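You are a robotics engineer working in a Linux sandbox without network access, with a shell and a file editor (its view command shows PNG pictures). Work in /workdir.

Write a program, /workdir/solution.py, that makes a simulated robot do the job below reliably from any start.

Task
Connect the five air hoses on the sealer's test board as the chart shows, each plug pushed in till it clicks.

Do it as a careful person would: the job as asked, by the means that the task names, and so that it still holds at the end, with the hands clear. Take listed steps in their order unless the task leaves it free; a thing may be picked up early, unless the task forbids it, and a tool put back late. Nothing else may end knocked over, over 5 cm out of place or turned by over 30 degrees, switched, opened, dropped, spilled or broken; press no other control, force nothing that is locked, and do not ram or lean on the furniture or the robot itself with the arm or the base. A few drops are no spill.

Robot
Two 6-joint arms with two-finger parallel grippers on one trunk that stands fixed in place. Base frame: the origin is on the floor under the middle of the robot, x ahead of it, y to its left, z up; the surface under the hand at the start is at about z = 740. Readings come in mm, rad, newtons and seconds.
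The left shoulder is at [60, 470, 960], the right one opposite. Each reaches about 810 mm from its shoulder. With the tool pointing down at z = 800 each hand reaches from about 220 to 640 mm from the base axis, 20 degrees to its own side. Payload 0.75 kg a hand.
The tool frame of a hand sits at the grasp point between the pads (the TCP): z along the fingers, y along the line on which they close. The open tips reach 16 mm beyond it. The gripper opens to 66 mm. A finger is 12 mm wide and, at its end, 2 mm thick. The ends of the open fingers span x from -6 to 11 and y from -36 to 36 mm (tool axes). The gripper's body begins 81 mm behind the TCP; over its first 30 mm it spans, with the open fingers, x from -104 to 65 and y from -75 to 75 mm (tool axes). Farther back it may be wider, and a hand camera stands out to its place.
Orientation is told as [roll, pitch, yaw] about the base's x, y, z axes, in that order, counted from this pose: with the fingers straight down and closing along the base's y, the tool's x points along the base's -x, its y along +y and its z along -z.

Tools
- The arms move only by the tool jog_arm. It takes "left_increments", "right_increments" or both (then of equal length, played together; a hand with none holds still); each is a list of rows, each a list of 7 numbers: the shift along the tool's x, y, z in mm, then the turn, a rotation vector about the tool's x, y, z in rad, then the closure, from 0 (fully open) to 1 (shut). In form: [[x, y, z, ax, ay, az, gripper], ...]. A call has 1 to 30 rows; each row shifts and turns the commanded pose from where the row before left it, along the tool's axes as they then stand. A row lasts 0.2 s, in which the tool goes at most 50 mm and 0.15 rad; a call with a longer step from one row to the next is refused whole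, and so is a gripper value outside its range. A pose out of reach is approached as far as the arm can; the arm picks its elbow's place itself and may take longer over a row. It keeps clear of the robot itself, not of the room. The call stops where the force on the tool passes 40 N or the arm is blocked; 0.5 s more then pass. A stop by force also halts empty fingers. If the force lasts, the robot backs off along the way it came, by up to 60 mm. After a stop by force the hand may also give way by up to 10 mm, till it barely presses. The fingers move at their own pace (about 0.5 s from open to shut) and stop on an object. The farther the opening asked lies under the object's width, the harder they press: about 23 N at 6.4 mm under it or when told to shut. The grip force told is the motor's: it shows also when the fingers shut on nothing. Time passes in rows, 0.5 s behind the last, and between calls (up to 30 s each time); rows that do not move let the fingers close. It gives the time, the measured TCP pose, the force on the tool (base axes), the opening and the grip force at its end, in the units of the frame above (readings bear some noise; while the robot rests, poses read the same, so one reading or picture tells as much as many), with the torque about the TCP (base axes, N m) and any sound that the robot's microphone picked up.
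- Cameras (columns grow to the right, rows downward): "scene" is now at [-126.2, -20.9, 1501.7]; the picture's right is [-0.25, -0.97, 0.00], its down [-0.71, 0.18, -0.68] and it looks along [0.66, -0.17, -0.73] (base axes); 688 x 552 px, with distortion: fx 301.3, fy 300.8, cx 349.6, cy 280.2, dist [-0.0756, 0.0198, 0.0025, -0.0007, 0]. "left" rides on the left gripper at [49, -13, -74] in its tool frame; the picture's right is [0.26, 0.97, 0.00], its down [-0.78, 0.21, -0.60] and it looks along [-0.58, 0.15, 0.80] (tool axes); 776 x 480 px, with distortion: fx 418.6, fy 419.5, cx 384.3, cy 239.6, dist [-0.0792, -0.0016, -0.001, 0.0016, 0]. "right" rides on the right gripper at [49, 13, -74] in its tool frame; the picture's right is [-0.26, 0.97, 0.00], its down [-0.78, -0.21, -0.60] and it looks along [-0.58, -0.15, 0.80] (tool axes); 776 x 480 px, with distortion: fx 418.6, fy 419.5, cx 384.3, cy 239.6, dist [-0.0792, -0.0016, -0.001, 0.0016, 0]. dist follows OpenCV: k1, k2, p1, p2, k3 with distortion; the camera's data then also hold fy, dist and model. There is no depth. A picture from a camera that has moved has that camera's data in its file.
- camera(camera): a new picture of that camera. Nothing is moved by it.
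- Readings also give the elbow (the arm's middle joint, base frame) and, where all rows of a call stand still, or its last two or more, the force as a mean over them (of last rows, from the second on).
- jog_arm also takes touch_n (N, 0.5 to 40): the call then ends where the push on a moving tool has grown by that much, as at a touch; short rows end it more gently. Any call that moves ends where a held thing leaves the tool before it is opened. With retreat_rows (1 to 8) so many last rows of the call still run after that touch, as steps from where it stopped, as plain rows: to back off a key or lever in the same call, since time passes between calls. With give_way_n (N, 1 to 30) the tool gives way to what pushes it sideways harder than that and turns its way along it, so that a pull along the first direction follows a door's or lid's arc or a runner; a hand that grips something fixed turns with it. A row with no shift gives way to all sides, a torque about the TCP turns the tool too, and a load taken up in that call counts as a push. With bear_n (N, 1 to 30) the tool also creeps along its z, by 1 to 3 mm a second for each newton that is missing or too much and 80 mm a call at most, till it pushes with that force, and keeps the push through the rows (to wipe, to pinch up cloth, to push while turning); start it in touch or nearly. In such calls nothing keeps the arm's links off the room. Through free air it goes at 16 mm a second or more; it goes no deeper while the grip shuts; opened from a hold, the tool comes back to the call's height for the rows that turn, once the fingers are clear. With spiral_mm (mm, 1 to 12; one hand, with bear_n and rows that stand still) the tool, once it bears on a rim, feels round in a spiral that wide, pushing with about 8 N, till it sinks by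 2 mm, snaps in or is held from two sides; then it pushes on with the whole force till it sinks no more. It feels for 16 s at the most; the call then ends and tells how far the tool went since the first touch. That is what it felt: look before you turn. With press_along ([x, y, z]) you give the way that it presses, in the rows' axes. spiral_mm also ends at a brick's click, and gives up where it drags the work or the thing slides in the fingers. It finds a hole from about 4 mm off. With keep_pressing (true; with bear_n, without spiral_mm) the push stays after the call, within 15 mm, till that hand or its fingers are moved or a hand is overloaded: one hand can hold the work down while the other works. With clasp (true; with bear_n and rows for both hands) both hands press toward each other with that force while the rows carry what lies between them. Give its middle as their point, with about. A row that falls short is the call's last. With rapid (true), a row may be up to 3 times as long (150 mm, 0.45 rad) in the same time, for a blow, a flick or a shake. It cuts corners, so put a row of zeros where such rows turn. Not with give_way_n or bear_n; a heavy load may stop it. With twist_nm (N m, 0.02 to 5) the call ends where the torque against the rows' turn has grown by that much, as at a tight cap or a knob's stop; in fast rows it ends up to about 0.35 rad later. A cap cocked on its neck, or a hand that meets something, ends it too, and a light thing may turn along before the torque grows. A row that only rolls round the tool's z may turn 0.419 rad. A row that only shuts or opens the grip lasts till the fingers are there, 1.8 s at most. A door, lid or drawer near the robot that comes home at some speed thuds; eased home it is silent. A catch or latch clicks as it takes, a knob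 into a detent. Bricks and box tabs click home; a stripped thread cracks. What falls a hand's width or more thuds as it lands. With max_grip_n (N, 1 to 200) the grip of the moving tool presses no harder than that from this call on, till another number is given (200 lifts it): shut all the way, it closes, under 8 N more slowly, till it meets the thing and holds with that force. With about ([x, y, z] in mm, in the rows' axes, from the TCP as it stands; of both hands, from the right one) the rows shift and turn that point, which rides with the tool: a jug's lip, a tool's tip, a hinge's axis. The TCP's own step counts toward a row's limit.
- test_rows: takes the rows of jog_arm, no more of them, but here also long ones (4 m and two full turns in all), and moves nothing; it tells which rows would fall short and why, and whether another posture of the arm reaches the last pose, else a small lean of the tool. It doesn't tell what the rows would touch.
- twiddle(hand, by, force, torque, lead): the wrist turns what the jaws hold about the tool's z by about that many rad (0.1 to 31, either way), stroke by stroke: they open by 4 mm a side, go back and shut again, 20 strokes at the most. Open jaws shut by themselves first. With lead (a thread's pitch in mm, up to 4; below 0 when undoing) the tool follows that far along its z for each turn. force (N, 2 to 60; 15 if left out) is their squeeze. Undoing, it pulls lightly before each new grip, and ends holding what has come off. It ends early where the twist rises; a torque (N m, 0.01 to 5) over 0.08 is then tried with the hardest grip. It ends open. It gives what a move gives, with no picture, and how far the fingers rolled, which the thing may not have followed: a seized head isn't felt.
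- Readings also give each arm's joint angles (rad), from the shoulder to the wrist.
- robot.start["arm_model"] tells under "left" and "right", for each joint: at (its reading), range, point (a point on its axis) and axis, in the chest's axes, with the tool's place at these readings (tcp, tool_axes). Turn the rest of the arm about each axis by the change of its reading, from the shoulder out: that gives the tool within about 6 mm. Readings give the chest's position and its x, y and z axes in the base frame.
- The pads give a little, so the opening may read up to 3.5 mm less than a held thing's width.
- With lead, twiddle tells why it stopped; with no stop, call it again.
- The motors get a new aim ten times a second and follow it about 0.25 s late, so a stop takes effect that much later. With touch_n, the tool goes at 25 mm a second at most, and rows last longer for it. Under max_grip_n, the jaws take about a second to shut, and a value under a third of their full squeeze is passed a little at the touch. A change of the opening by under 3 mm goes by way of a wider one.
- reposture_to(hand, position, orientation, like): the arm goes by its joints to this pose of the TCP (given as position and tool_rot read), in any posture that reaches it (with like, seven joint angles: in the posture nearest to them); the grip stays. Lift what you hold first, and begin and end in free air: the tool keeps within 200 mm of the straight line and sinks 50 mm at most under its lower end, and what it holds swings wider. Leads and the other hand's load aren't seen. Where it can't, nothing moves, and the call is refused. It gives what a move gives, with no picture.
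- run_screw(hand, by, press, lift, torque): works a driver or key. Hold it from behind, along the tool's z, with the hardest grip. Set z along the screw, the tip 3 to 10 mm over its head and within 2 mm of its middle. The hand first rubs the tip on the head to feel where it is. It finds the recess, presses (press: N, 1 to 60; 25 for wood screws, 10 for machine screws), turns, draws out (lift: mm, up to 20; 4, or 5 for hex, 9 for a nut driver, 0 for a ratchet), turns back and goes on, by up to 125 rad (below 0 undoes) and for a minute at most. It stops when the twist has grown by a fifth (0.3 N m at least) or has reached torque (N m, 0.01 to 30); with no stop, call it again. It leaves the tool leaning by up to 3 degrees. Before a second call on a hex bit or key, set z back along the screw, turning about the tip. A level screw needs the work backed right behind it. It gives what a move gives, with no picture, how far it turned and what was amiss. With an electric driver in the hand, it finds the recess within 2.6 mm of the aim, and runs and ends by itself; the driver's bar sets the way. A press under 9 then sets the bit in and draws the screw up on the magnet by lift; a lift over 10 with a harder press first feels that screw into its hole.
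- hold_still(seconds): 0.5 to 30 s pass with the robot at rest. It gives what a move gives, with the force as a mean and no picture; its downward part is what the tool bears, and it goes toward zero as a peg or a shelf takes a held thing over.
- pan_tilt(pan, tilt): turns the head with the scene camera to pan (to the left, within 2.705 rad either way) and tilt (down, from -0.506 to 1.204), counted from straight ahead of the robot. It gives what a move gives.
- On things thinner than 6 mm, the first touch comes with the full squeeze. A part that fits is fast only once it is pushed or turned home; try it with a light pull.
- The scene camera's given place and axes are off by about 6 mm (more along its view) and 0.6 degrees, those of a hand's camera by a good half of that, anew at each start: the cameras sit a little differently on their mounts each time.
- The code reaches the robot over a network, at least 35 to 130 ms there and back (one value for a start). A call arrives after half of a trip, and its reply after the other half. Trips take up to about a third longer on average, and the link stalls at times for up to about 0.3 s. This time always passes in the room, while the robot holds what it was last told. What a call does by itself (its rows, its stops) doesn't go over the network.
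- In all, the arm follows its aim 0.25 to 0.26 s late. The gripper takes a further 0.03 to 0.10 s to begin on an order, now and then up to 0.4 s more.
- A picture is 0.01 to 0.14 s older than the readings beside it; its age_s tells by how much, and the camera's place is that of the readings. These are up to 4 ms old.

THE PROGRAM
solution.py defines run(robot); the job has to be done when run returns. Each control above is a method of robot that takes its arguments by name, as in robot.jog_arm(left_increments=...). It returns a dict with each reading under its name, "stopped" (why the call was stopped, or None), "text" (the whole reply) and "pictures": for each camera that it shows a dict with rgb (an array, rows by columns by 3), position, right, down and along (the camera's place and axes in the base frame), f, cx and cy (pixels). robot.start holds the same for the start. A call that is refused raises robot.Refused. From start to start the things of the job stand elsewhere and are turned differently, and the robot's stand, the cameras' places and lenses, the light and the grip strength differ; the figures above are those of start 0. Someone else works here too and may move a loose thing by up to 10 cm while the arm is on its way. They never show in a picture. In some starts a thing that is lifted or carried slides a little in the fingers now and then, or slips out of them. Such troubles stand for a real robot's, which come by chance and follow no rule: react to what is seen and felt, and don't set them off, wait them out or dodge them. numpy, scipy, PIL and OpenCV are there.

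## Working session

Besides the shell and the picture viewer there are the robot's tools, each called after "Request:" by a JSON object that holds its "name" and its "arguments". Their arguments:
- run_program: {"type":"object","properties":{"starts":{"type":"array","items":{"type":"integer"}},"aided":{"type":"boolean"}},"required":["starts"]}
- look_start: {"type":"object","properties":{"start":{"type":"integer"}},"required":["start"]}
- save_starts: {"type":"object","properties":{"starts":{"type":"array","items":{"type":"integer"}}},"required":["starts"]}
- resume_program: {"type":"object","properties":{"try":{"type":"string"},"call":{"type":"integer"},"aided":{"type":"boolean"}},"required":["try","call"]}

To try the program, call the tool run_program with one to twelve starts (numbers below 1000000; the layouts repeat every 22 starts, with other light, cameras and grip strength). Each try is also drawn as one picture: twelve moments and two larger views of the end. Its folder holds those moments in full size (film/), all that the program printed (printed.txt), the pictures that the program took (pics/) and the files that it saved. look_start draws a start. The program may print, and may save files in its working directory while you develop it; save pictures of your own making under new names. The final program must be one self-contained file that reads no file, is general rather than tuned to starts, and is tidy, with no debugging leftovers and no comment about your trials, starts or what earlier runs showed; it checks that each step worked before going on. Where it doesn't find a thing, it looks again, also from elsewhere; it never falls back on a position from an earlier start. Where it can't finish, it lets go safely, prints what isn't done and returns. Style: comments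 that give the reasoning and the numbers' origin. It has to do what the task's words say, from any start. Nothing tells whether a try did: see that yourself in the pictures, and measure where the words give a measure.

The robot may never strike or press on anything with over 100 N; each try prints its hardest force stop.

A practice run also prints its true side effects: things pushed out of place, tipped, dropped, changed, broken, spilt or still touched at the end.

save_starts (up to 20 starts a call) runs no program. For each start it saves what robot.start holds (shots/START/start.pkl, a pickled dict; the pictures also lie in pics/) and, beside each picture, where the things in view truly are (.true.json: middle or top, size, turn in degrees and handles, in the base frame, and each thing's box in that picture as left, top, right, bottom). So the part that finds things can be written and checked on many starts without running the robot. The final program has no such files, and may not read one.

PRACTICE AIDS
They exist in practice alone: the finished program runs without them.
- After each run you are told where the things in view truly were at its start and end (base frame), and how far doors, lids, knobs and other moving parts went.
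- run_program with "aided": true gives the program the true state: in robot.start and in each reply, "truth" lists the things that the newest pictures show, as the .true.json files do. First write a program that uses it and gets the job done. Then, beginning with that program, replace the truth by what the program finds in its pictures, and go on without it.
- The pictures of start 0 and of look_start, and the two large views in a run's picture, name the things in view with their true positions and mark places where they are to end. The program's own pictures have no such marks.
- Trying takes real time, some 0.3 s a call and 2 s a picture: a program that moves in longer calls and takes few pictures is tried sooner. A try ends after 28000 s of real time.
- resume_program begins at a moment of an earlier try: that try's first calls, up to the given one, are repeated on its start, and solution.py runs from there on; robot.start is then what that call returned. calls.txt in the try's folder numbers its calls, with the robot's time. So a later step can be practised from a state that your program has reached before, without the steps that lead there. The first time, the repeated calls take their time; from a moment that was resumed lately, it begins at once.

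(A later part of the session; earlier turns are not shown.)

```bash
cd /workdir && ls dev dev/src runs && wc -l dev/src/*.py && cat dev/build.sh && cat dev/devlog.py && cat dev/lib.py dev/mont.py
```

```text
dev:
ba0.pkl
boards.pkl
build.sh
devlog.py
exp1.py
exp2.py
exp3.py
exp4.py
exp5.py
exp6.py
exp7.py
exp8.py
exp_common.py
kin.py
lib.py
mont.py
ortho.py
src
t1.py
t10.py
t11.py
t12.py
t13.py
t14.py
t15.py
t16.py
t17.py
t18.py
t19.py
t2.py
t3.py
t4.py
t5.py
t6.py
t7.py
t8.py
t9.py

dev/src:
a_geometry.py
b_edges.py
c_shapes.py
d_kinematics.py
e_arm.py
f_bench.py
g_finding.py
h_planning.py
i_job.py

runs:
002_start1
004_start0
005_start0
005_start22
006_start0
007_start0
008_start12
008_start15
008_start5
008_start8
009_start18
010_start0
011_start8
012_start0
   83 dev/src/a_geometry.py
  301 dev/src/b_edges.py
  110 dev/src/c_shapes.py
   68 dev/src/d_kinematics.py
  202 dev/src/e_arm.py
  146 dev/src/f_bench.py
  128 dev/src/g_finding.py
  195 dev/src/h_planning.py
  377 dev/src/i_job.py
 1610 total
#!/bin/sh
cd /workdir; cat dev/src/*.py dev/devlog.py $1 > solution.py; python -m pyflakes solution.py 2>/dev/null || python -m py_compile solution.py
import pickle,time
np.set_printoptions(precision=1,suppress=True,linewidth=190)
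_log=open('log.txt','w',buffering=1)
def LOG(*a): print(*[round(float(x),2) if isinstance(x,(float,np.floating)) else str(x).replace('array','').replace('np.float64','') for x in a],file=_log)
def SAY(*a): LOG(*a); print(a[0],a[1].split()[-1],end='; ')
def draw(view,*fits):
    im=np.clip(view.rgb[...,::-1],0,255).astype(np.uint8).copy()
    for f in fits:
        if f is None: continue
        e,p,n,j,s=f._layout(f.step,0)
        if not len(e): continue
        off,tr,sh=f._measure(e,p,n,2)
        for q,o,t,v in zip(p,off,tr,sh):
            if v: cv2.circle(im,tuple(np.rint(q*8).astype(int)),6,(0,255,0) if t>0 and abs(o)<1 else (0,0,255),-1,cv2.LINE_AA,3)
    return im
_n=[0]
def SHOW(name,view,*fits):
    _n[0]+=1; cv2.imwrite('d%03d_%s.jpg'%(_n[0],name.replace(' ','_')),draw(view,*fits),[1,88]); return 'd%03d'%_n[0]
def NOTE(r):
    x=[l for l in r['text'].split('\n') if not l.startswith(('left_','right_','chest','head','time')) and 'joints allow' not in l]
    if x: LOG('   note',r['time_s'],x)
import glob,os,pickle,json,time,sys
_d=os.path.dirname(os.path.abspath(__file__))
for _f in sorted(glob.glob(_d+'/src/*.py')): exec(compile(open(_f).read(),_f,'exec'))
np.set_printoptions(precision=2,suppress=True,linewidth=170)
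def rpypose(o,h): return pose(Rotation.from_euler('xyz',o[h+'_tool_rot']).as_matrix()@np.diag([-1.,1,-1]),o[h+'_position'])
def draw(view,*fits,mask=True):
    im=np.clip(view.rgb[...,::-1],0,255).astype(np.uint8).copy()
    if mask:
        cs,_=cv2.findContours(1-view.open,cv2.RETR_LIST,cv2.CHAIN_APPROX_NONE); cv2.drawContours(im,cs,-1,(255,0,255),1)
    for f in fits:
        if f is None: continue
        e,p,n,j,s=f._layout(f.step,0)
        if not len(e): continue
        off,tr,sh=f._measure(e,p,n,2)
        for q,o,t,v in zip(p,off,tr,sh):
            if v: cv2.circle(im,tuple(np.rint(q*8).astype(int)),7,(0,255,0) if t>0 and abs(o)<1 else (0,0,255),-1,cv2.LINE_AA,3)
    return im
def sheet(ims,cols,path='/workdir/tmp/a.png',sc=1):
    ims=[cv2.resize(i,None,fx=sc,fy=sc,interpolation=cv2.INTER_AREA) for i in ims]
    H=max(i.shape[0] for i in ims);W=max(i.shape[1] for i in ims)
    ims=[np.pad(i,((0,H-i.shape[0]),(0,W-i.shape[1]),(0,0))) for i in ims]
    while len(ims)%cols: ims.append(ims[0]*0)
    cv2.imwrite(path,np.vstack([np.hstack(ims[i:i+cols]) for i in range(0,len(ims),cols)]))
#!/usr/bin/env python
import sys,cv2,numpy as np,glob,os
# mont.py out cols scale files...
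out,cols,sc=sys.argv[1],int(sys.argv[2]),float(sys.argv[3])
ims=[]
for f in sys.argv[4:]:
    im=cv2.imread(f); h,w=im.shape[:2]
    k=min(776/w,480/h)*sc
    im=cv2.resize(im,None,fx=k,fy=k,interpolation=cv2.INTER_AREA if k<1 else cv2.INTER_CUBIC)
    c=np.zeros((int(480*sc)+1,int(776*sc)+1,3),np.uint8); c[:im.shape[0],:im.shape[1]]=im
    cv2.putText(c,os.path.basename(f)[:-4],(4,c.shape[0]-6),0,0.5,(0,255,255),1); ims.append(c)
while len(ims)%cols: ims.append(ims[0]*0)
cv2.imwrite(out,np.vstack([np.hstack(ims[i:i+cols]) for i in range(0,len(ims),cols)]))
```

```bash
cd /workdir && cat dev/src/a_*.py dev/src/b_*.py dev/src/c_*.py
```

```text
import itertools
from collections import namedtuple

import cv2
import numpy as np
from scipy.spatial.transform import Rotation

# ---------------------------------------------------------------------------
# Geometry.  Lengths are in mm, angles in rad; a pose is a 4 x 4 matrix.
# ---------------------------------------------------------------------------

EX, EY, EZ = np.eye(3)
DEG = np.pi / 180


def unit(v):
    v = np.asarray(v, float)
    return v / np.maximum(np.linalg.norm(v, axis=-1, keepdims=True), 1e-9)


def norm(v):
    return np.linalg.norm(v, axis=-1)


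def rot(vector):
    return cv2.Rodrigues(np.asarray(vector, float))[0]


def rotvec(matrix):
    twice_sine = (matrix - matrix.T)[[2, 0, 1], [1, 2, 0]]
    return unit(twice_sine) * np.arctan2(norm(twice_sine), np.trace(matrix) - 1)


def wrap(angle):
    return (angle + np.pi) % (2 * np.pi) - np.pi


def pose(axes=None, place=(0, 0, 0)):
    out = np.eye(4)
    if axes is not None:
        out[:3, :3] = axes
    out[:3, 3] = place
    return out


def inverse(frame):
    return pose(frame[:3, :3].T, -frame[:3, :3].T @ frame[:3, 3])


def apply(frame, points):
    return np.asarray(points, float) @ frame[:3, :3].T + frame[:3, 3]


def shifted(frame, by):
    return pose(frame[:3, :3], frame[:3, 3] + by)


def nudge(step):
    """The pose made of a rotation vector and a shift (six numbers)."""
    return pose(rot(step[:3]), step[3:])


def step_between(a, b):
    """The six numbers with which a @ nudge(step) gives b."""
    between = inverse(a) @ b
    return np.r_[rotvec(between[:3, :3]), between[:3, 3]]


def blend(a, b, share):
    return a @ nudge(share * step_between(a, b))


def axes_from(z, x_near):
    """Right-handed axes with this z, and x as near to x_near as may be."""
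    z = unit(z)
    y = unit(np.cross(z, x_near))
    return np.column_stack([np.cross(y, z), y, z])


def spread(turn, shift):
    """Covariance of a nudge from its standard deviations."""
    return np.diag(np.r_[np.broadcast_to(turn, 3), np.broadcast_to(shift, 3)] ** 2.0)


# ---------------------------------------------------------------------------
# Fitting a known shape to the edges in a picture.  Glare whites out whole
# faces, so shapes are found by their many edges and not by patches of colour.
# ---------------------------------------------------------------------------

# How the colour (red, green, blue) inside an edge differs from that outside.
BRIGHTER = np.array([1, 1, 1]) / 3
DARKER = -BRIGHTER
BLUER = np.array([-0.8, -0.2, 1.0])
REDDER = np.array([1.0, -0.5, -0.5])
GREENER = np.array([-0.7, 1.0, -0.3])
YELLOWER = np.array([0.6, 0.4, -1.0])
ANY_CHANGE = np.zeros(3)

# One point on an edge: `round` is the radius of a rounded edge or of a
# cylinder about `at`, `slack` how far the true edge may lie from the model's.
EDGE = np.dtype([("at", float, 3), ("along", float, 3), ("out", float, 3),
                 ("tint", float, 3), ("round", float), ("slack", float)])


def edge_points(at, along, out, tint, rounding=0.0, slack=0.1):
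    points = np.zeros(len(at), EDGE)
    for key, value in zip(EDGE.names, (at, along, out, tint, rounding, slack)):
        points[key] = value
    return points


def line_edge(a, b, out, tint, spacing, rounding=0.0, slack=0.1):
    a, b = np.asarray(a, float), np.asarray(b, float)
    count = max(2, int(norm(b - a) / spacing))
    shares = (np.arange(count) + 0.7) / (count + 0.4)
    return edge_points(a + shares[:, None] * (b - a), unit(b - a), out, tint, rounding, slack)


def rectangle_edge(middle, half_u, half_v, tint, spacing, slack=0.1):
    middle = np.asarray(middle, float)
    return np.concatenate([
        line_edge(middle + u - v, middle + u + v, unit(u), tint, spacing, slack=slack)
        for u, v in ((half_u, half_v), (-half_u, half_v), (half_v, half_u), (-half_v, half_u))])


def circle_edge(middle, radius, tint, count, slack=0.1):
    """A circle about the z axis."""
    angles = (np.arange(count) + 0.5) * 2 * np.pi / count
    out = np.column_stack([np.cos(angles), np.sin(angles), 0 * angles])
    return edge_points(middle + radius * out, np.cross(EZ, out), out, tint, slack=slack)


def cylinder_sides(foot, top, radius, eye, tint, spacing, slack=0.1):
    across = unit(np.cross(np.subtract(top, foot), eye - foot))
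    return np.concatenate([line_edge(foot, top, sign * across, tint, spacing, radius, slack)
                           for sign in (1, -1)])


def cylinder_outline(foot, height, radius, eye, tint, count):
    """The outline of an upright cylinder as the eye sees it."""
    foot = np.asarray(foot, float)
    top = foot + height * EZ
    parts = [cylinder_sides(foot, top, radius, eye, tint, 2 * np.pi * radius / count)]
    for middle, cap in ((foot, -EZ), (top, EZ)):
        rim = circle_edge(middle, radius, tint, count)
        to_eye = eye - rim["at"]
        rim = rim[(to_eye @ cap > 0) != (np.sum(to_eye * rim["out"], 1) > 0)]
        rim["out"] += cap
        parts.append(rim)
    return np.concatenate(parts)


def box_outline(low, high, eye, tint, spacing, rounding, slack):
    """The edges of a box that part a face turned to the eye from one turned away."""
    ends = np.array([np.add(low, rounding), np.subtract(high, rounding)])
    parts = [np.zeros(0, EDGE)]
    for k, first, second in itertools.product(range(3), (0, 1), (0, 1)):
        i, j = (k + 1) % 3, (k + 2) % 3
        a, b, out = ends[0].copy(), ends[1].copy(), np.zeros(3)
        a[i] = b[i] = ends[first, i]
        a[j] = b[j] = ends[second, j]
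        out[i], out[j] = 2 * first - 1, 2 * second - 1
        if ((eye - a)[i] * out[i] > 0) != ((eye - a)[j] * out[j] > 0):
            parts.append(line_edge(a, b, out, tint, spacing, rounding, slack))
    return np.concatenate(parts)


def hidden_by_box(points, eye, low, high):
    """Which points the box hides from the eye (slab test)."""
    way = eye - points
    way = np.where(np.abs(way) < 1e-9, 1e-9, way)
    a, b = (low - points) / way, (high - points) / way
    enter, leave = np.minimum(a, b).max(1), np.maximum(a, b).min(1)
    return (leave > np.maximum(enter, 0)) & (enter < 1)


class View:
    """A picture with its lens; `frame` is the camera's pose in the base frame."""

    def __init__(self, picture):
        self.rgb = cv2.GaussianBlur(np.asarray(picture["rgb"], np.float32), (0, 0), 0.7)
        self.height, self.width = self.rgb.shape[:2]
        self.focal = np.array([picture["f"], picture.get("fy", picture["f"])], float)
        self.centre = np.array([picture["cx"], picture["cy"]], float)
        self.dist = np.array(picture.get("dist", np.zeros(5)), float)
        self.frame = pose(axes_from(picture["along"], picture["right"]), picture["position"])
        self.open = np.ones((self.height, self.width), np.uint8)   # 0 where a finger is

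    def pixels(self, points):
        """Pixels of points given in the camera's frame (OpenCV's lens model)."""
        x, y = np.moveaxis(points[..., :2] / np.maximum(points[..., 2:], 1.0), -1, 0)
        k1, k2, p1, p2, k3 = self.dist
        r2 = np.minimum(x * x + y * y, 3.0)   # the polynomial folds back far outside
        gain = 1 + r2 * (k1 + r2 * (k2 + r2 * k3))
        near = r2 < 3.0
        u = x * gain + near * (2 * p1 * x * y + p2 * (r2 + 2 * x * x))
        v = y * gain + near * (p1 * (r2 + 2 * y * y) + 2 * p2 * x * y)
        return np.stack([u, v], -1) * self.focal + self.centre

    def project(self, points):
        return self.pixels(apply(inverse(self.frame), points))

    def rays(self, pixels):
        lens = np.array([[self.focal[0], 0, self.centre[0]],
                         [0, self.focal[1], self.centre[1]], [0, 0, 1]])
        flat = cv2.undistortPoints(np.array(pixels, float).reshape(-1, 1, 2), lens, self.dist)
        return unit(np.c_[flat[:, 0], np.ones(len(flat))]) @ self.frame[:3, :3].T

    def on_level(self, pixels, z):
        rays, eye = self.rays(pixels), self.frame[:3, 3]
        return eye + rays * ((z - eye[2]) / rays[:, 2:])

    def shows(self, pixels):
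        """Which pixels lie in the picture and not behind a finger."""
        u, v = np.moveaxis(np.rint(np.clip(pixels, -1e5, 1e5)).astype(int), -1, 0)
        inside = (u >= 2) & (u < self.width - 2) & (v >= 2) & (v < self.height - 2)
        return inside & (self.open[np.where(inside, v, 0), np.where(inside, u, 0)] > 0)

    def colours(self, pixels):
        grid = np.clip(pixels, -1e4, 1e4).astype(np.float32)
        rows = grid.reshape(len(grid), -1, 2)
        found = cv2.remap(self.rgb, rows, None, cv2.INTER_LINEAR, borderMode=cv2.BORDER_REPLICATE)
        return found.reshape(grid.shape[:-1] + (3,))


class Fit:
    """Fits a shape's pose in the camera's frame, from a guess and its covariance.

    `shape(eye)` gives the edges seen from a place in the shape's frame.  The
    covariance is that of a nudge of the frame `pivot`, which carries the shape.
    After run(): `frame`, its covariance `cov`, `support` (edge points found
    where they should be) and `share` (their part of all that could be seen).
    """

    def __init__(self, view, shape, guess, cov, pivot=None):
        self.view, self.shape, self.prior = view, shape, cov
        self.pivot = guess if pivot is None else pivot
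        self.offset = inverse(self.pivot) @ guess
        self.frame, self.cov, self.step = guess, cov, np.zeros(6)
        self.support = self.share = 0.0
        self.score = -np.inf

    def _frame(self, step):
        return self.pivot @ nudge(step) @ self.offset

    def _layout(self, step, margin):
        """The edges near the picture, their pixels, outward normals and Jacobian."""
        frame, view = self._frame(step), self.view
        eye = inverse(frame)[:3, 3]
        edges = self.shape(eye)
        side = unit(np.cross(edges["along"], edges["at"] - eye))
        side *= np.where(np.sum(side * edges["out"], 1) < 0, -1, 1)[:, None]
        at = edges["at"] + side * edges["round"][:, None]
        seen = apply(frame, at)
        pixels = view.pixels(seen)
        size = np.array([view.width, view.height])
        keep = (seen[:, 2] > 30) & np.all(np.abs(pixels - size / 2) < size / 2 + margin, 1)
        edges, at, side, pixels = edges[keep], at[keep], side[keep], pixels[keep]
        along = unit(view.pixels(apply(frame, at + 0.05 * edges["along"])) - pixels)
        normals = along[:, ::-1] * [1, -1]
        outward = view.pixels(apply(frame, at + 0.05 * side)) - pixels
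        normals *= np.where(np.sum(normals * outward, 1) < 0, -1, 1)[:, None]
        jacobian = np.stack([view.pixels(apply(self._frame(step + change), at)) - pixels
                             for change in 1e-4 * np.eye(6)], -1) / 1e-4
        slack = np.hypot(0.4, edges["slack"] * view.focal[0] / seen[keep, 2])
        return edges, pixels, normals, jacobian, slack

    def _candidates(self, count):
        """Coarse-to-fine beam search over the poses that the covariance allows."""
        edges, pixels, normals, jacobian, _ = self._layout(np.zeros(6), 40)
        if len(edges) < 8:
            return []
        # Axes of the search: a step of 1 along one moves the edges by 1 px (rms).
        root = np.linalg.cholesky(self.prior)
        motion = jacobian.reshape(-1, 6) @ root
        variance, directions = np.linalg.eigh(motion.T @ motion / len(edges))
        sigma = np.sqrt(np.maximum(variance, 1e-9))
        basis = root @ directions / sigma
        stride = 2.0
        while np.prod(2 * np.rint(2.8 * sigma / stride) + 1) > 9000:
            stride *= 1.2
        beam = np.array(list(itertools.product(
            *[stride * np.arange(-n, n + 1) for n in np.rint(2.8 * sigma / stride)])))
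        while True:
            some = thinned(pixels, normals, max(4.0, stride))
            moves = (jacobian[some] @ basis).astype(np.float32)
            score = self._blurred_score(edges[some], pixels[some], normals[some],
                                        moves, beam, stride)
            score -= 0.25 * np.sum((beam / sigma) ** 2, 1)
            if stride <= 2.0:
                return best_apart(beam, score, 5.0, count) @ basis.T
            beam = best_apart(beam, score, 1.2 * stride, 14)
            stride = max(2.0, stride / 1.8)
            around = [s for s in itertools.product(*[(-1, 0, 1) if 3 * s > stride else (0,)
                                                     for s in sigma])
                      if np.count_nonzero(s) <= 3]
            beam = (beam[:, None] + stride * np.array(around)).reshape(-1, 6)

    def _blurred_score(self, edges, pixels, normals, moves, beam, stride):
        view, blur = self.view, 0.6 * stride
        weight = cv2.GaussianBlur(view.open.astype(np.float32), (0, 0), blur)[..., None]
        soft = cv2.GaussianBlur(view.rgb * view.open[..., None], (0, 0), blur) / (weight + 1e-4)
        score = np.zeros(len(beam))
        for tint in np.unique(edges["tint"], axis=0):
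            own = np.all(edges["tint"] == tint, 1)
            plane = soft @ (tint if tint.any() else BRIGHTER).astype(np.float32)
            # Slope times 2.5 * blur is the height of the step in grey levels.
            slopes = [np.pad(cv2.Sobel(plane, cv2.CV_32F, dx, 1 - dx) * view.open, 1).ravel()
                      * (2.5 * blur / 8) for dx in (1, 0)]
            at = pixels[own].astype(np.float32)[..., None] + moves[own] @ beam.T.astype(np.float32)
            index = (np.clip(at[:, 1] + 1.5, 0, view.height + 1).astype(np.int32) * (view.width + 2)
                     + np.clip(at[:, 0] + 1.5, 0, view.width + 1).astype(np.int32))
            way = normals[own].astype(np.float32)
            drop = -(slopes[0][index] * way[:, :1] + slopes[1][index] * way[:, 1:])
            strength = drop / (np.abs(drop) + 20)
            score += (np.maximum(strength, 0.4 * strength) if tint.any()
                      else 0.6 * np.abs(strength)).sum(0)
        return score

    def _measure(self, edges, pixels, normals, reach):
        """For each edge point: the offset to the picture's edge, and trust in it."""
        offsets = np.arange(-reach - 2, reach + 3)
        ends = pixels[:, None] + normals[:, None] * offsets[:, None]
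        along = normals[:, None, ::-1] * [1, -1]
        profile = sum(self.view.colours(ends + k * along) for k in (-1.2, 0, 1.2)) / 3
        change = profile[:, :-2] - profile[:, 2:]
        drop = np.where(edges["tint"].any(1)[:, None],
                        np.einsum("nsc,nc->ns", change, edges["tint"]), norm(change) / 1.7)
        before, here, after = drop[:, :-2], drop[:, 1:-1], drop[:, 2:]
        offsets, shown = offsets[2:-2], self.view.shows(ends[:, 2:-2])
        trust = (here >= before) * (here > after) * (here > 3) * shown * here / (np.abs(here) + 6)
        best = np.argmax(trust * np.exp(-0.5 * (offsets / reach) ** 2), 1)
        pick = np.arange(len(best)), best
        bend = np.maximum(2 * here[pick] - before[pick] - after[pick], 1e-6)
        between = np.clip(0.5 * (after[pick] - before[pick]) / bend, -0.5, 0.5)
        return offsets[best] + between, trust[pick], shown[:, reach]

    def _refine(self, step):
        """Robust Gauss-Newton from this step; keeps the result if it is the best so far."""
        stiffness = np.linalg.inv(self.prior)
        for reach in (5, 3, 2):
            edges, pixels, normals, jacobian, slack = self._layout(step, 0)
            if len(edges) < 8:
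                return
            offset, trust, shown = self._measure(edges, pixels, normals, reach)
            rows = np.einsum("nu,nuk->nk", normals, jacobian)
            change = np.zeros(6)
            for width in (reach, 0.6 * reach, 0.4 * reach, 0.3 * reach):
                miss = offset - rows @ change
                weight = trust / slack ** 2 / (1 + (miss / (width + slack)) ** 2) ** 2
                # Neighbouring points share their errors: each counts a quarter.
                normal = 0.25 * (rows.T * weight) @ rows + stiffness
                change = np.linalg.solve(normal, 0.25 * (rows.T * weight) @ offset
                                         - stiffness @ step)
            step = step + change
        agree = trust * np.exp(-0.5 * ((offset - rows @ change) / (1.5 * slack)) ** 2)
        score = agree.sum() - 0.15 * shown.sum() - 0.5 * step @ stiffness @ step
        if score > self.score:
            self.score, self.step, self.frame = score, step, self._frame(step)
            self.cov = np.linalg.inv(normal)
            self.support, self.share = agree.sum(), agree.sum() / max(shown.sum(), 1)
            self.edges, self.agree = edges[shown], agree[shown]

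    def run(self, tries=3):
        for step in self._candidates(tries):
            self._refine(step)
        return self


def thinned(pixels, normals, cell):
    """Indices of about one edge point per cell and direction, 450 at the most."""
    quadrant = np.rint(np.arctan2(normals[:, 1], normals[:, 0]) * 2 / np.pi) % 4
    index = np.unique(np.c_[np.floor(pixels / cell), quadrant], axis=0, return_index=True)[1]
    return index[np.linspace(0, len(index) - 1, min(len(index), 450)).astype(int)]


def best_apart(points, score, distance, count):
    """The best-scoring points that lie at least this far from each other."""
    kept, score = [], score.astype(float)
    while len(kept) < count and np.isfinite(score.max()):
        kept.append(points[np.argmax(score)])
        score[norm(points - kept[-1]) < distance] = -np.inf
    return np.array(kept)


# ---------------------------------------------------------------------------
# The things, measured by photogrammetry from the hand cameras.
# Board frame: origin on the table under the board's middle, x away from the
# robot, y to the left, z up.
# ---------------------------------------------------------------------------

PLATE = ((-97, -344, 0), (106.5, 344, 8))
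BLOCKS = {  # low corner, high corner, colour against the plate
    "valve bank": ((-74.7, -104.8, 8), (-19.5, 104.8, 38), BRIGHTER),
    "regulator": ((25.5, -55, 8), (80.3, 55, 44), BRIGHTER),
    "kicker": ((0.3, 150.2, 8), (55.4, 259.8, 44), BLUER),
    "gate": ((0.3, -259.8, 8), (55.4, -150.2, 44), BRIGHTER),
    "kicker paddle": ((-42, 300, 11), (43.5, 308.2, 40.6), REDDER),
    "gate paddle": ((-7, -308.2, 11), (62.7, -300, 40.6), REDDER),
}
SOCKETS = {  # the middle of each mouth
    "valve A": (-37, 80, 46), "valve B": (-37, 40, 46), "valve P": (-37, 0, 46),
    "valve C": (-37, -40, 46), "valve D": (-37, -80, 46), "regulator OUT": (63, -30, 52),
    "kicker UP": (38, 180, 52), "kicker DOWN": (38, 230, 52),
    "gate OPEN": (38, -180, 52), "gate SHUT": (38, -230, 52),
}
COLLAR_RADIUS, COLLAR_HEIGHT, MOUTH_RADIUS, SOCKET_HEIGHT = 6.9, 3.7, 3.95, 8.0
LABEL_AHEAD, LABEL_HALF = 25.0, (9.1, 10.05, 21.1)
GAUGE, GAUGE_RADIUS = np.array([53.0, 27, 55.9]), 19.1


def board_edges(eye):
    parts = [box_outline(*PLATE, eye, DARKER, 12, 1.0, 1.0),
             circle_edge(GAUGE, GAUGE_RADIUS, BRIGHTER, 32, 0.2)]
    for low, high, tint in BLOCKS.values():
        parts.append(box_outline(low, high, eye, tint, 6, 2.0, 0.6))
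    for name, mouth in SOCKETS.items():
        mouth = np.array(mouth, float)
        half_width = LABEL_HALF[1 if name.startswith("valve") else 2]
        parts += [cylinder_outline(mouth - COLLAR_HEIGHT * EZ, COLLAR_HEIGHT, COLLAR_RADIUS,
                                   eye, BLUER, 24),
                  circle_edge(mouth, MOUTH_RADIUS, -BLUER, 12),
                  rectangle_edge(mouth - [LABEL_AHEAD, 0, SOCKET_HEIGHT], LABEL_HALF[0] * EX,
                                 half_width * EY, BRIGHTER, 3.9)]
    edges = np.concatenate(parts)
    for low, high, _ in BLOCKS.values():
        edges = edges[~hidden_by_box(edges["at"], eye, np.add(low, 2.2), np.subtract(high, 2.2))]
    return edges


# Plug frame: origin in the sleeve's middle, z toward the steel stem's tip.
SLEEVE_RADIUS, SLEEVE_HALF = 7.0, 12.0
STEM_RADIUS, PLUG_TIP, PLUG_TAIL, HOSE_RADIUS = 2.9, 24.0, -22.0, 2.0
SEAT_DEPTH = PLUG_TIP - SLEEVE_HALF   # a plug is home when its sleeve meets the collar
TINTS = {"black": DARKER, "blue": BLUER, "red": REDDER, "yellow": YELLOWER, "green": GREENER}


def plug_edges(colour, eye):
    tint = TINTS[colour]
    across = unit(np.cross(EZ, eye))
    steel = [cylinder_sides(12.5 * EZ, 21 * EZ, STEM_RADIUS, eye, ANY_CHANGE, 1.0),
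             line_edge(PLUG_TIP * EZ - across, PLUG_TIP * EZ + across, EZ, ANY_CHANGE, 0.6, slack=0.4),
             line_edge(PLUG_TAIL * EZ - 3 * across, PLUG_TAIL * EZ + 3 * across, -EZ, ANY_CHANGE, 1.2,
                       slack=0.4),
             cylinder_sides(-23 * EZ, -30 * EZ, HOSE_RADIUS, eye, tint, 1.2, slack=0.4)]
    steel += [line_edge(sign * 4.9 * across - 12.5 * EZ, sign * 3.5 * across + PLUG_TAIL * EZ,
                        sign * across, ANY_CHANGE, 1.2) for sign in (1, -1)]
    steel = np.concatenate(steel)
    # The sleeve hides what lies just beyond its far end.
    beyond = -np.sign(eye[2]) * steel["at"][:, 2] - SLEEVE_HALF
    steel = steel[(beyond < 0) | (beyond > SLEEVE_RADIUS * (abs(eye[2]) + SLEEVE_HALF) / norm(eye[:2]))]
    # Its bevels and the sheen along its sides make the sleeve look a little smaller.
    half, radius = SLEEVE_HALF - 0.25, SLEEVE_RADIUS - (0.3 if colour == "black" else 0.13)
    return np.concatenate([cylinder_outline(-half * EZ, 2 * half, radius, eye, tint, 40), steel])


# Fingers, in the tool frame, for the finger on the +y side with the jaws shut.
FINGER_TIP = np.array([[8.7, 0, 16], [-1.5, 0, 16]])
FINGER_BACK = np.array([[10.2, 0, 12.4], [13.2, 18.6, -15]])
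FINGER_INSIDE = np.array([[8.7, 0, 16], [17.6, 2.8, -15]])
FINGER_FRONT = np.array([[-1.5, 0, 16], [-17.8, 4.3, -30]])
FINGER_HULL = np.array([[8.1, 0, 16], [-1.9, 0, 16], [8.1, 2, 16], [-1.9, 2, 16],
                        [28, 5, -48], [-23, 5, -48], [22, 22, -34], [-18, 22, -34],
                        [28, 26, -48], [-23, 26, -48], [22, 6, -75], [-20, 6, -75],
                        [22, 26, -75], [-20, 26, -75]])


def on_finger(points, sign, opening):
    return (points + opening / 2 * EY) * [1, sign, 1]


def finger_edges(opening, eye):
    """The camera sits off the middle: it sees the far finger's inside, the near one's back."""
    parts = []
    for sign in (1, -1):
        upper = FINGER_BACK if sign * eye[1] > 0 else FINGER_INSIDE
        for ends, out, spacing in ((FINGER_TIP, (0, -1, 1), 1.0), (upper, (1, 0, 1), 1.5),
                                   (FINGER_FRONT, (-1, -1, 0), 2.0)):
            parts.append(line_edge(*on_finger(ends, sign, opening), np.multiply(out, [1, sign, 1]),
                                   DARKER, spacing))
    return np.concatenate(parts)


def mask_fingers(view, mount, opening):
    """Marks what the fingers hide; `mount` is the camera's pose in the tool frame."""
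    pairs = np.array(list(itertools.combinations(FINGER_HULL, 2)))
    filled = np.concatenate([pairs[:, 0] * s + pairs[:, 1] * (1 - s) for s in np.linspace(0, 1, 7)])
    for sign in (1, -1):
        seen = apply(inverse(mount), on_finger(filled, sign, opening))
        seen = seen[norm(seen[:, :2]) < 1.7 * seen[:, 2]]
        hull = cv2.convexHull(np.rint(view.pixels(seen)).astype(np.int32))
        cv2.fillConvexPoly(view.open, hull, 0)
        cv2.polylines(view.open, [hull], True, 0, 7)
```

```bash
cd /workdir && cat dev/src/d_*.py dev/src/e_*.py dev/src/f_*.py
```

```text
# ---------------------------------------------------------------------------
# The arms.  Link lengths and joint ranges are those of robot.start["arm_model"].
# ---------------------------------------------------------------------------

SIDES = {"left": -1, "right": 1}   # the sense of waist, forearm roll and wrist roll
SHOULDERS = {"left": np.array([60.0, 470, 960]), "right": np.array([60.0, -470, 960])}
UPPER_ARM, FOREARM, HAND = np.array([59.5, 0, 300]), 300.0, 199.8
TOOL_AXES = np.array([[0, 0, 1.0], [0, 1, 0], [-1, 0, 0]])
DOWN = np.diag([-1.0, 1, -1])
# The joints' ranges, less 0.15 rad for their zero errors and for the lead over friction.
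JOINT_LOW = np.array([-2.9, -1.65, 0.35, -2.9, -1.68, -2.9])
JOINT_HIGH = np.array([2.9, 1.1, 2.95, 2.9, 2.05, 2.9])


def about(axis, angle):
    c, s = np.cos(angle), np.sin(angle)
    return np.array((((1, 0, 0), (0, c, -s), (0, s, c)), ((c, 0, s), (0, 1, 0), (-s, 0, c)),
                     ((c, -s, 0), (s, c, 0), (0, 0, 1)))[axis])


def chain(side, joints, stretch=(0, 0, 0)):
    """The tool's pose, and a point on each joint's axis with that axis."""
    sense, shoulder = SIDES[side], SHOULDERS[side]
    upper = about(2, sense * joints[0]) @ about(1, joints[1])
    fore = upper @ about(1, joints[2] - np.pi / 2)
    hand = fore @ about(0, sense * joints[3]) @ about(1, joints[4])
    elbow = shoulder + upper @ (UPPER_ARM + stretch[0] * EZ)
    wrist = elbow + fore[:, 0] * (FOREARM + stretch[1])
    tool = pose(hand @ about(0, sense * joints[5]) @ TOOL_AXES,
                wrist + hand[:, 0] * (HAND + stretch[2]))
    return (tool, np.array([shoulder, shoulder, elbow, wrist, wrist, wrist]),
            np.array([sense * EZ, upper[:, 1], upper[:, 1],
                      sense * fore[:, 0], hand[:, 1], sense * hand[:, 0]]))


def jacobian(side, joints, point):
    """Turn and shift (rows) of a point that rides on the tool, for each joint (columns)."""
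    _, points, axes = chain(side, joints)
    return np.vstack([axes.T, np.cross(axes, point - points).T])


def joint_step(side, joints, now, goal):
    """The small joint change that takes a frame on the tool from `now` to `goal`."""
    weight = np.array([100, 100, 100, 1, 1, 1])   # 0.01 rad counts as much as 1 mm
    rows = weight[:, None] * jacobian(side, joints, now[:3, 3])
    miss = weight * np.r_[rotvec(goal[:3, :3] @ now[:3, :3].T), goal[:3, 3] - now[:3, 3]]
    return np.linalg.solve(rows.T @ rows + 25 * np.eye(6), rows.T @ miss)


def postures(side, tool):
    """The elbow-up joint angles for a tool pose: wrist bent one way, and the other."""
    sense = SIDES[side]
    wrist = tool[:3, 3] - HAND * tool[:3, 2] - SHOULDERS[side]
    upper, kink = norm(UPPER_ARM), np.arctan2(UPPER_ARM[0], UPPER_ARM[2])
    cosine = (wrist @ wrist - upper ** 2 - FOREARM ** 2) / (2 * upper * FOREARM)
    if abs(cosine) >= 1:
        return []
    waist, bend = np.arctan2(wrist[1], wrist[0]), np.arccos(cosine)
    lean = (np.arctan2(norm(wrist[:2]), wrist[2])
            - np.arctan2(FOREARM * np.sin(bend), upper + FOREARM * cosine))
    rest = (about(2, waist) @ about(1, lean + bend - np.pi / 2)).T @ tool[:3, :3] @ TOOL_AXES.T
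    pitch = np.arccos(np.clip(rest[0, 0], -1, 1))
    roll, spin = np.arctan2(rest[1, 0], -rest[2, 0]), np.arctan2(rest[0, 1], rest[0, 2])
    return [np.array([sense * waist, lean - kink, bend + kink, sense * wrap(roll + flip),
                      -pitch if flip else pitch, sense * wrap(spin + flip)])
            for flip in (0, np.pi)]


# Friction lets each joint rest anywhere between these leads of its aim over its
# angle (rad): the first shows after a move in its minus sense, the second after plus.
FRICTION_LEADS = 1e-3 * np.array([[-3.5, -35, -17, -9, -8, -6], [3.5, 3, 3, 5, 11, 5]])
# N mm per rad of lead, measured by pressing the fingertips on the table.
STIFFNESS = 1e3 * np.array([200, 190, 330, 40, 120, 20])
ROW_MM, ROW_RAD = 45.0, 0.14   # a little under jog_arm's limits
FULL_OPENING = 66.0

# Standard deviations of what calibration finds: joint zeros, the arm's stand
# (tilt, shift), three link lengths and the camera's mount (turn, shift).
CALIBRATION_SPREAD = np.r_[np.array([2, 1.5, 1.5, 4, 2.5, 2.5]) * DEG, [0.2 * DEG] * 2, 9, 9, 3,
                           [1.0] * 3, [0.4 * DEG] * 3, 3, 3, 5]


class Mishap(Exception):
    """A step did not go as it should."""


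class Link:
    """The robot and its newest readings."""

    def __init__(self, robot):
        self.robot, self.readings = robot, robot.start

    def call(self, name, **arguments):
        self.readings = getattr(self.robot, name)(**arguments)
        return self.readings

    def picture(self, camera):
        return View(self.robot.camera(camera=camera)["pictures"][camera])


class Arm:
    """One arm.  Joint angles are the motors'; poses are true ones, by the calibration."""

    def __init__(self, link, side):
        self.link, self.side = link, side
        self.errors = np.zeros(len(CALIBRATION_SPREAD))
        self.error_cov = np.diag(CALIBRATION_SPREAD ** 2)
        self.sightings = []
        self.leads = FRICTION_LEADS.copy()
        self.read()
        self.aim, self.aim_joints, self.aim_known = self.told_tool, self.joints, False
        self.jaws = FULL_OPENING
        self.hold = None   # the pose of a held plug in the tool frame
        self.told_mount = inverse(self.told_tool) @ link.picture(side).frame

    def read(self):
        readings = {key[len(self.side) + 1:]: value for key, value in self.link.readings.items()
                    if key.startswith(self.side + "_")}
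        turn = Rotation.from_euler("xyz", readings["tool_rot"]).as_matrix()
        self.told_tool = pose(turn @ DOWN, readings["position"])
        self.opening = readings["gripper_width"]
        # The pose is read more finely than the joints are, so it corrects them.
        joints = np.delete(readings["joint angles"], 2)
        self.joints = joints + joint_step(self.side, joints, chain(self.side, joints)[0],
                                          self.told_tool)

    # -- the calibrated model --

    def tool_at(self, joints, errors=None):
        errors = self.errors if errors is None else errors
        shoulder = SHOULDERS[self.side]
        tool = shifted(chain(self.side, joints + errors[:6], errors[11:14])[0], -shoulder)
        return pose(about(0, errors[6]) @ about(1, errors[7]), shoulder + errors[8:11]) @ tool

    def mount(self, errors=None):
        return self.told_mount @ nudge((self.errors if errors is None else errors)[14:])

    @property
    def tool(self):
        return self.tool_at(self.joints)

    def polish(self, joints, tool):
        for _ in range(4):
            joints = joints + joint_step(self.side, joints + self.errors[:6],
                                         self.tool_at(joints), tool)
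        return joints

    def postures(self, tool):
        """Joint angles within range that give this pose to a few mm, the nearest first."""
        found = [joints - self.errors[:6]
                 for joints in postures(self.side, shifted(tool, -self.errors[8:11]))]
        found = [q for q in found if np.all((q > JOINT_LOW) & (q < JOINT_HIGH))]
        return sorted(found, key=lambda q: norm(q - self.joints))

    def slopes(self, predict):
        """How the pose predict(errors) is nudged by each of the errors."""
        now = predict(self.errors)
        steps = 1e-3 * np.diag(CALIBRATION_SPREAD)
        return np.array([step_between(now, predict(self.errors + step))
                         for step in steps]).T / steps.diagonal()

    def learn(self, predict, seen, cov):
        """Adds the sighting that predict(errors) is the pose `seen`, and solves anew."""
        self.sightings.append((predict, seen, np.linalg.inv(cov)))
        for _ in range(3):
            normal = np.diag(CALIBRATION_SPREAD ** -2.0)
            pull = -normal @ self.errors
            for model, measured, weight in self.sightings:
                rows, miss = self.slopes(model), step_between(model(self.errors), measured)
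                normal = normal + rows.T @ weight @ rows
                pull = pull + rows.T @ weight @ miss
            self.error_cov = np.linalg.inv(normal)
            self.errors = self.errors + self.error_cov @ pull

    def look(self):
        view = self.link.picture(self.side)
        view.frame = self.tool @ self.mount()
        mask_fingers(view, self.mount(), self.opening)
        return view

    # -- moving --

    def take_aim(self):
        """Rows add to an aim that cannot be read; reposture_to sets it to a known pose."""
        self.aim_joints = self.joints + FRICTION_LEADS.mean(0)
        self.aim = chain(self.side, self.aim_joints)[0]
        turn = Rotation.from_matrix(self.aim[:3, :3] @ DOWN).as_euler("xyz")
        try:
            self.link.call("reposture_to", hand=self.side, position=self.aim[:3, 3].tolist(),
                           orientation=turn.tolist(), like=np.insert(self.joints, 2, 0).tolist())
            self.aim_known = True
        except self.link.robot.Refused:
            self.aim_known = False
        self.read()
        LOG('take_aim', self.side, self.aim_known, 1e3 * (self.aim_joints - self.joints))

    def send(self, aims, pace=1.0, pause=0):
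        """Leads the aim through these joint angles; gives what was heard meanwhile."""
        rows = []
        for goal in aims:
            start = self.aim_joints
            whole = step_between(self.aim, chain(self.side, goal)[0])
            count = max(norm(whole[:3]) / ROW_RAD, norm(whole[3:]) / ROW_MM,
                        np.abs(goal - start).max() / 0.25, 0.01) / pace
            for share in np.linspace(0, 1, int(np.ceil(count)) + 1)[1:]:
                ahead = chain(self.side, start + share * (goal - start))[0]
                size = np.inf
                while size > 1.05:
                    step = step_between(self.aim, ahead)
                    size = max(norm(step[:3]) / ROW_RAD, norm(step[3:]) / ROW_MM, 1e-6)
                    step /= np.ceil(size / 1.05)
                    self.aim = self.aim @ nudge(step)
                    rows.append([*step[3:], *step[:3]])
            self.aim_joints = goal
        closure = 1 - self.jaws / FULL_OPENING
        rows = [[float(v) for v in (*row, closure)] for row in rows + [[0] * 6] * pause]
        heard = ""
        for first in range(0, len(rows), 30):
            reply = self.link.call("jog_arm", **{self.side + "_increments": rows[first:first + 30]})
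            self.read()
            heard += str(reply.get("heard") or "")
            NOTE(reply)
            if reply["stopped"]:
                self.take_aim()
                raise Mishap(f"the {self.side} arm was stopped: {reply['stopped']}")
        return heard

    def lead_for(self, change, least):
        """The lead over friction for joints that are to move by `change`."""
        low, high = self.leads
        return (low + high) / 2 + (high - low) / 2 * np.clip(change / least, -1, 1)

    def follow(self, path, pace=1.0):
        """Moves through these joint angles, with the aim leading by what friction holds back."""
        before = [self.joints] + list(path[:-1])
        self.send([q + self.lead_for(q - last, 0.004) for q, last in zip(path, before)], pace)

    def set_jaws(self, opening):
        self.jaws = opening
        self.send([], pause=1)

    def straight(self, tool, start=None):
        """Joint angles along the straight way to a pose, as far as the joints' ranges go."""
        path = [self.joints if start is None else start]
        first = self.tool_at(path[0])
        whole = step_between(first, tool)
        count = 1 + int(max(norm(whole[3:]) / 20, norm(whole[:3]) / 0.1))
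        for share in np.linspace(0, 1, count + 1)[1:]:
            joints = self.polish(path[-1], blend(first, tool, share))
            path.append(np.clip(joints, JOINT_LOW - 0.08, JOINT_HIGH + 0.08))
        return path[1:]

    def creep(self, tool, push=None):
        """A short, exact move; in touch with something, `push` N bear straight down on it.

        An aim that is just set lower would push aslant, as the joints are unequally soft.
        Gives the push that the arm's lag shows afterwards, and what was heard."""
        start, goal = self.joints, self.polish(self.joints, tool)
        rows = jacobian(self.side, start + self.errors[:6], apply(tool, 11 * EZ))[3:]
        lever = np.maximum(norm(rows.T), 60)
        lead, per_newton = self.lead_for(goal - start, 0.3 / lever), -rows[2] / STIFFNESS
        heard = self.send([goal + lead + (push or 0) * per_newton], pace=0.15)
        lag = self.aim_joints - self.joints
        if push is None:   # friction changes with the posture: learn it from joints that slid
            for joint in np.flatnonzero(np.abs(self.joints - start) * lever > 0.8):
                cell = int(self.joints[joint] > start[joint]), joint
                seen = FRICTION_LEADS[cell] + np.clip(lag[joint] - FRICTION_LEADS[cell], -0.02, 0.02)
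                self.leads[cell] += 0.6 * (seen - self.leads[cell])
        return rows[2] @ (lag - lead) / (rows[2] @ per_newton), heard


# ---------------------------------------------------------------------------
# Keeping clear: the hand is a cloud of points, and what it may hit are boxes.
# ---------------------------------------------------------------------------

FAR = 5000
TABLE_Z = 740.0
TABLE_FRONT, TABLE_SIDE = -300, 620   # the table's edges, in the board frame
# The chart leans back from just behind the plate; it may stand anywhere along it.
CHART_STEPS = [((x, -FAR, 0), (FAR, FAR, z)) for x, z in ((112, 50), (132, 110), (160, 280))]
BOARD_FITTINGS = [((32, 6, 44), (74, 48, 57)),          # the gauge
                  ((-20, -92, 8), (4, 54, 37)),         # the solenoids
                  ((20, 260, 8), (36, 300, 32)), ((20, -300, 8), (36, -260, 32))]   # piston rods
# The robot's platform and its arms' feet, in the base frame, as test_rows shows them.
ROBOT_BODY = np.array([((-FAR, -FAR, -FAR), (175, FAR, 833)),
                       ((-FAR, 370, 0), (150, 570, 990)), ((-FAR, -570, 0), (150, -370, 990))])

# Cuts through a finger (z, its two sides in x, its inside and back in y) and the
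# boxes of rail, camera, motor and the block beside it, in the tool frame.
FINGER_CUTS = np.array([[-75, -20, 22, 6, 26], [-48, -23, 28, 5, 26], [-34, -18, 22, 4, 22],
                        [-15, -11, 15, 3, 18], [16, -1.9, 8.1, 0, 2]])
HAND_BOXES = [((-35, -75, -103), (33, 75, -75)), ((33, -24, -92), (65, 24, -70)),
              ((-45, -30, -230), (35, 30, -103)), ((-108, -25, -145), (-55, 25, -95))]
FOREARM_RADIUS = 35


def box_surface(low, high, spacing=14):
    lines = [np.linspace(a, b, int((b - a) / spacing) + 2) for a, b in zip(low, high)]
    points = np.array(list(itertools.product(*lines)))
    return points[np.any((points == low) | (points == high), 1)]


def finger_surface():
    levels = np.r_[16, 12, np.arange(7, -76, -8)]
    back, front, inner, outer = (np.interp(levels, FINGER_CUTS[:, 0], c) for c in FINGER_CUTS.T[1:])
    return np.concatenate([np.c_[x, y, levels]
                           for x in (back, (back + front) / 2, front) for y in (inner, outer)])


HAND_BODY = np.concatenate([box_surface(*box) for box in HAND_BOXES])
FINGER_SURFACE = finger_surface()


def fingers_at(opening):
    return np.concatenate([on_finger(FINGER_SURFACE, sign, opening) for sign in (1, -1)])


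def gaps(points, boxes):
    """For each point, how far it is at least from the nearest box; below 0 inside."""
    points, boxes = points.T.astype(np.float32)[:, None], boxes.T.astype(np.float32)[..., None]
    return np.maximum(boxes[:, 0] - points, points - boxes[:, 1]).max(0).min(0)


class Bench:
    """The table with the board, and the plugs that are seated in it."""

    def __init__(self, board):
        self.board, self.to_board = board, inverse(board)
        self.seated = set()
        boxes = [((-FAR, -FAR, -FAR), (FAR, FAR, 0)), PLATE, *CHART_STEPS, *BOARD_FITTINGS]
        boxes += [block[:2] for block in BLOCKS.values()]
        boxes += [(np.add(mouth, (-9, -9, -8)), np.add(mouth, (9, 9, 0))) for mouth in SOCKETS.values()]
        self.solid = np.array(boxes, float)
        self.with_hoses = self.solid

    def add_plug(self, socket):
        self.seated.add(socket)
        plug = np.add(SOCKETS[socket], [[(-7, -7, 0), (7, 7, SLEEVE_HALF - PLUG_TAIL)]])
        self.solid = np.concatenate([self.solid, plug])
        # A hose rises some 30 mm from its plug before it bends over.
        self.with_hoses = np.concatenate([self.with_hoses, plug + [(0, 0, 0), (0, 0, 30)]])

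    def gaps(self, points, hoses=False):
        return gaps(apply(self.to_board, points), self.with_hoses if hoses else self.solid)

    def room(self, arm, joints, opening, hold=None, hoses=False):
        """How much room the arm has to spare in this posture.

        The fingertips may go right up to things; the rest keeps up to 7 mm off,
        as an error of a degree or two in the hand's lean moves it that much."""
        tool, (told, pivots, _) = arm.tool_at(joints), chain(arm.side, joints)
        points = np.concatenate([fingers_at(opening), HAND_BODY])
        margin = np.minimum(7, 0.1 * (16 - points[:, 2]) - 2)
        if hold is not None:
            points = np.concatenate([points, apply(hold, np.outer([0, 12, PLUG_TIP], EZ))])
            margin = np.r_[margin, SLEEVE_RADIUS, SLEEVE_RADIUS, 0]
        stand = arm.errors[8:11]
        forearm = np.linspace(pivots[2], tool[:3, 3] - HAND * tool[:3, 2], 8)
        # The robot shuns its own body by its readings, and truly meets it by the calibration.
        nearest = np.min([self.gaps(apply(tool, points), hoses),
                          gaps(apply(tool, points) - stand, ROBOT_BODY),
                          gaps(apply(told, points), ROBOT_BODY)], 0)
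        return min((nearest - margin).min(), self.gaps(forearm).min() - FOREARM_RADIUS)

    def route(self, arm, goal, via=(), tether=None):
        """A clear path of joint angles to the goal, by way of the places (x, y) in `via`.

        `tether` is a point, and how far from it the hand may go."""
        opening = max(arm.opening, arm.jaws)
        first, last = arm.tool[:3, 3], arm.tool_at(goal)[:3, 3]
        needed = min(10, *(self.room(arm, q, opening, arm.hold) - 3 for q in (arm.joints, goal)))
        best, lowest = None, np.inf
        for rise, unbend in itertools.product((0, 35, 70, 120, 180), (0, 1)):
            top = max(first[2], last[2]) + rise
            corners = np.array([first, *([*place[:2], top] for place in (first, *via, last)), last])
            path = path_along(arm, corners, goal, unbend)
            cost = rise + 20 * np.abs(np.diff([arm.joints, *path], axis=0)).sum()
            for joints in path:
                if cost >= lowest or self.room(arm, joints, opening, arm.hold) < needed:
                    break
                cost += 2 * max(0, 25 - self.room(arm, joints, opening, arm.hold, hoses=True))
                if tether:
                    cost += 5 * max(0, norm(arm.tool_at(joints)[:3, 3] - tether[0]) - tether[1])
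            else:
                if cost < lowest:
                    best, lowest = path, cost
        return best


def path_along(arm, corners, goal, unbend):
    """Joint angles that take the TCP up, across and down through these corners.

    The wrist's joints turn evenly on the way across, so no singular posture makes
    them spin, and the three big joints keep the TCP on its line.  With `unbend`
    the wrist straightens meanwhile, and the hand swings less widely."""
    legs = norm(np.diff(corners, axis=0)) + 1e-3
    across = np.r_[0, 0, np.cumsum(legs[1:-1]) / legs[1:-1].sum(), 1]
    turn = goal - arm.joints
    sweep = np.abs(turn[3:]).max() + unbend * abs(goal[4] + arm.joints[4])
    joints, path = arm.joints.copy(), []
    for k, leg in enumerate(legs):
        count = int(np.ceil(max(leg / 35, sweep * (across[k + 1] - across[k]) / 0.13) - 0.05))
        for part in np.linspace(0, 1, count + 1)[1:]:
            share = across[k] + part * (across[k + 1] - across[k])
            joints[3:] = (arm.joints + share * turn)[3:]
            joints[4] *= 1 - unbend * np.sin(np.pi * share)
            for _ in range(3):
                place = arm.tool_at(joints)[:3, 3]
                rows = jacobian(arm.side, joints + arm.errors[:6], place)[3:, :3]
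                miss = corners[k] + part * (corners[k + 1] - corners[k]) - place
                change = np.linalg.solve(rows.T @ rows + 900 * np.eye(3), rows.T @ miss)
                joints[:3] = np.clip(joints[:3] + np.clip(change, -0.1, 0.1),
                                     JOINT_LOW[:3], JOINT_HIGH[:3])
            path.append(joints.copy())
    return path + list(np.linspace(joints, goal, 2 + int(np.abs(goal - joints).max() / 0.06))[1:])
```

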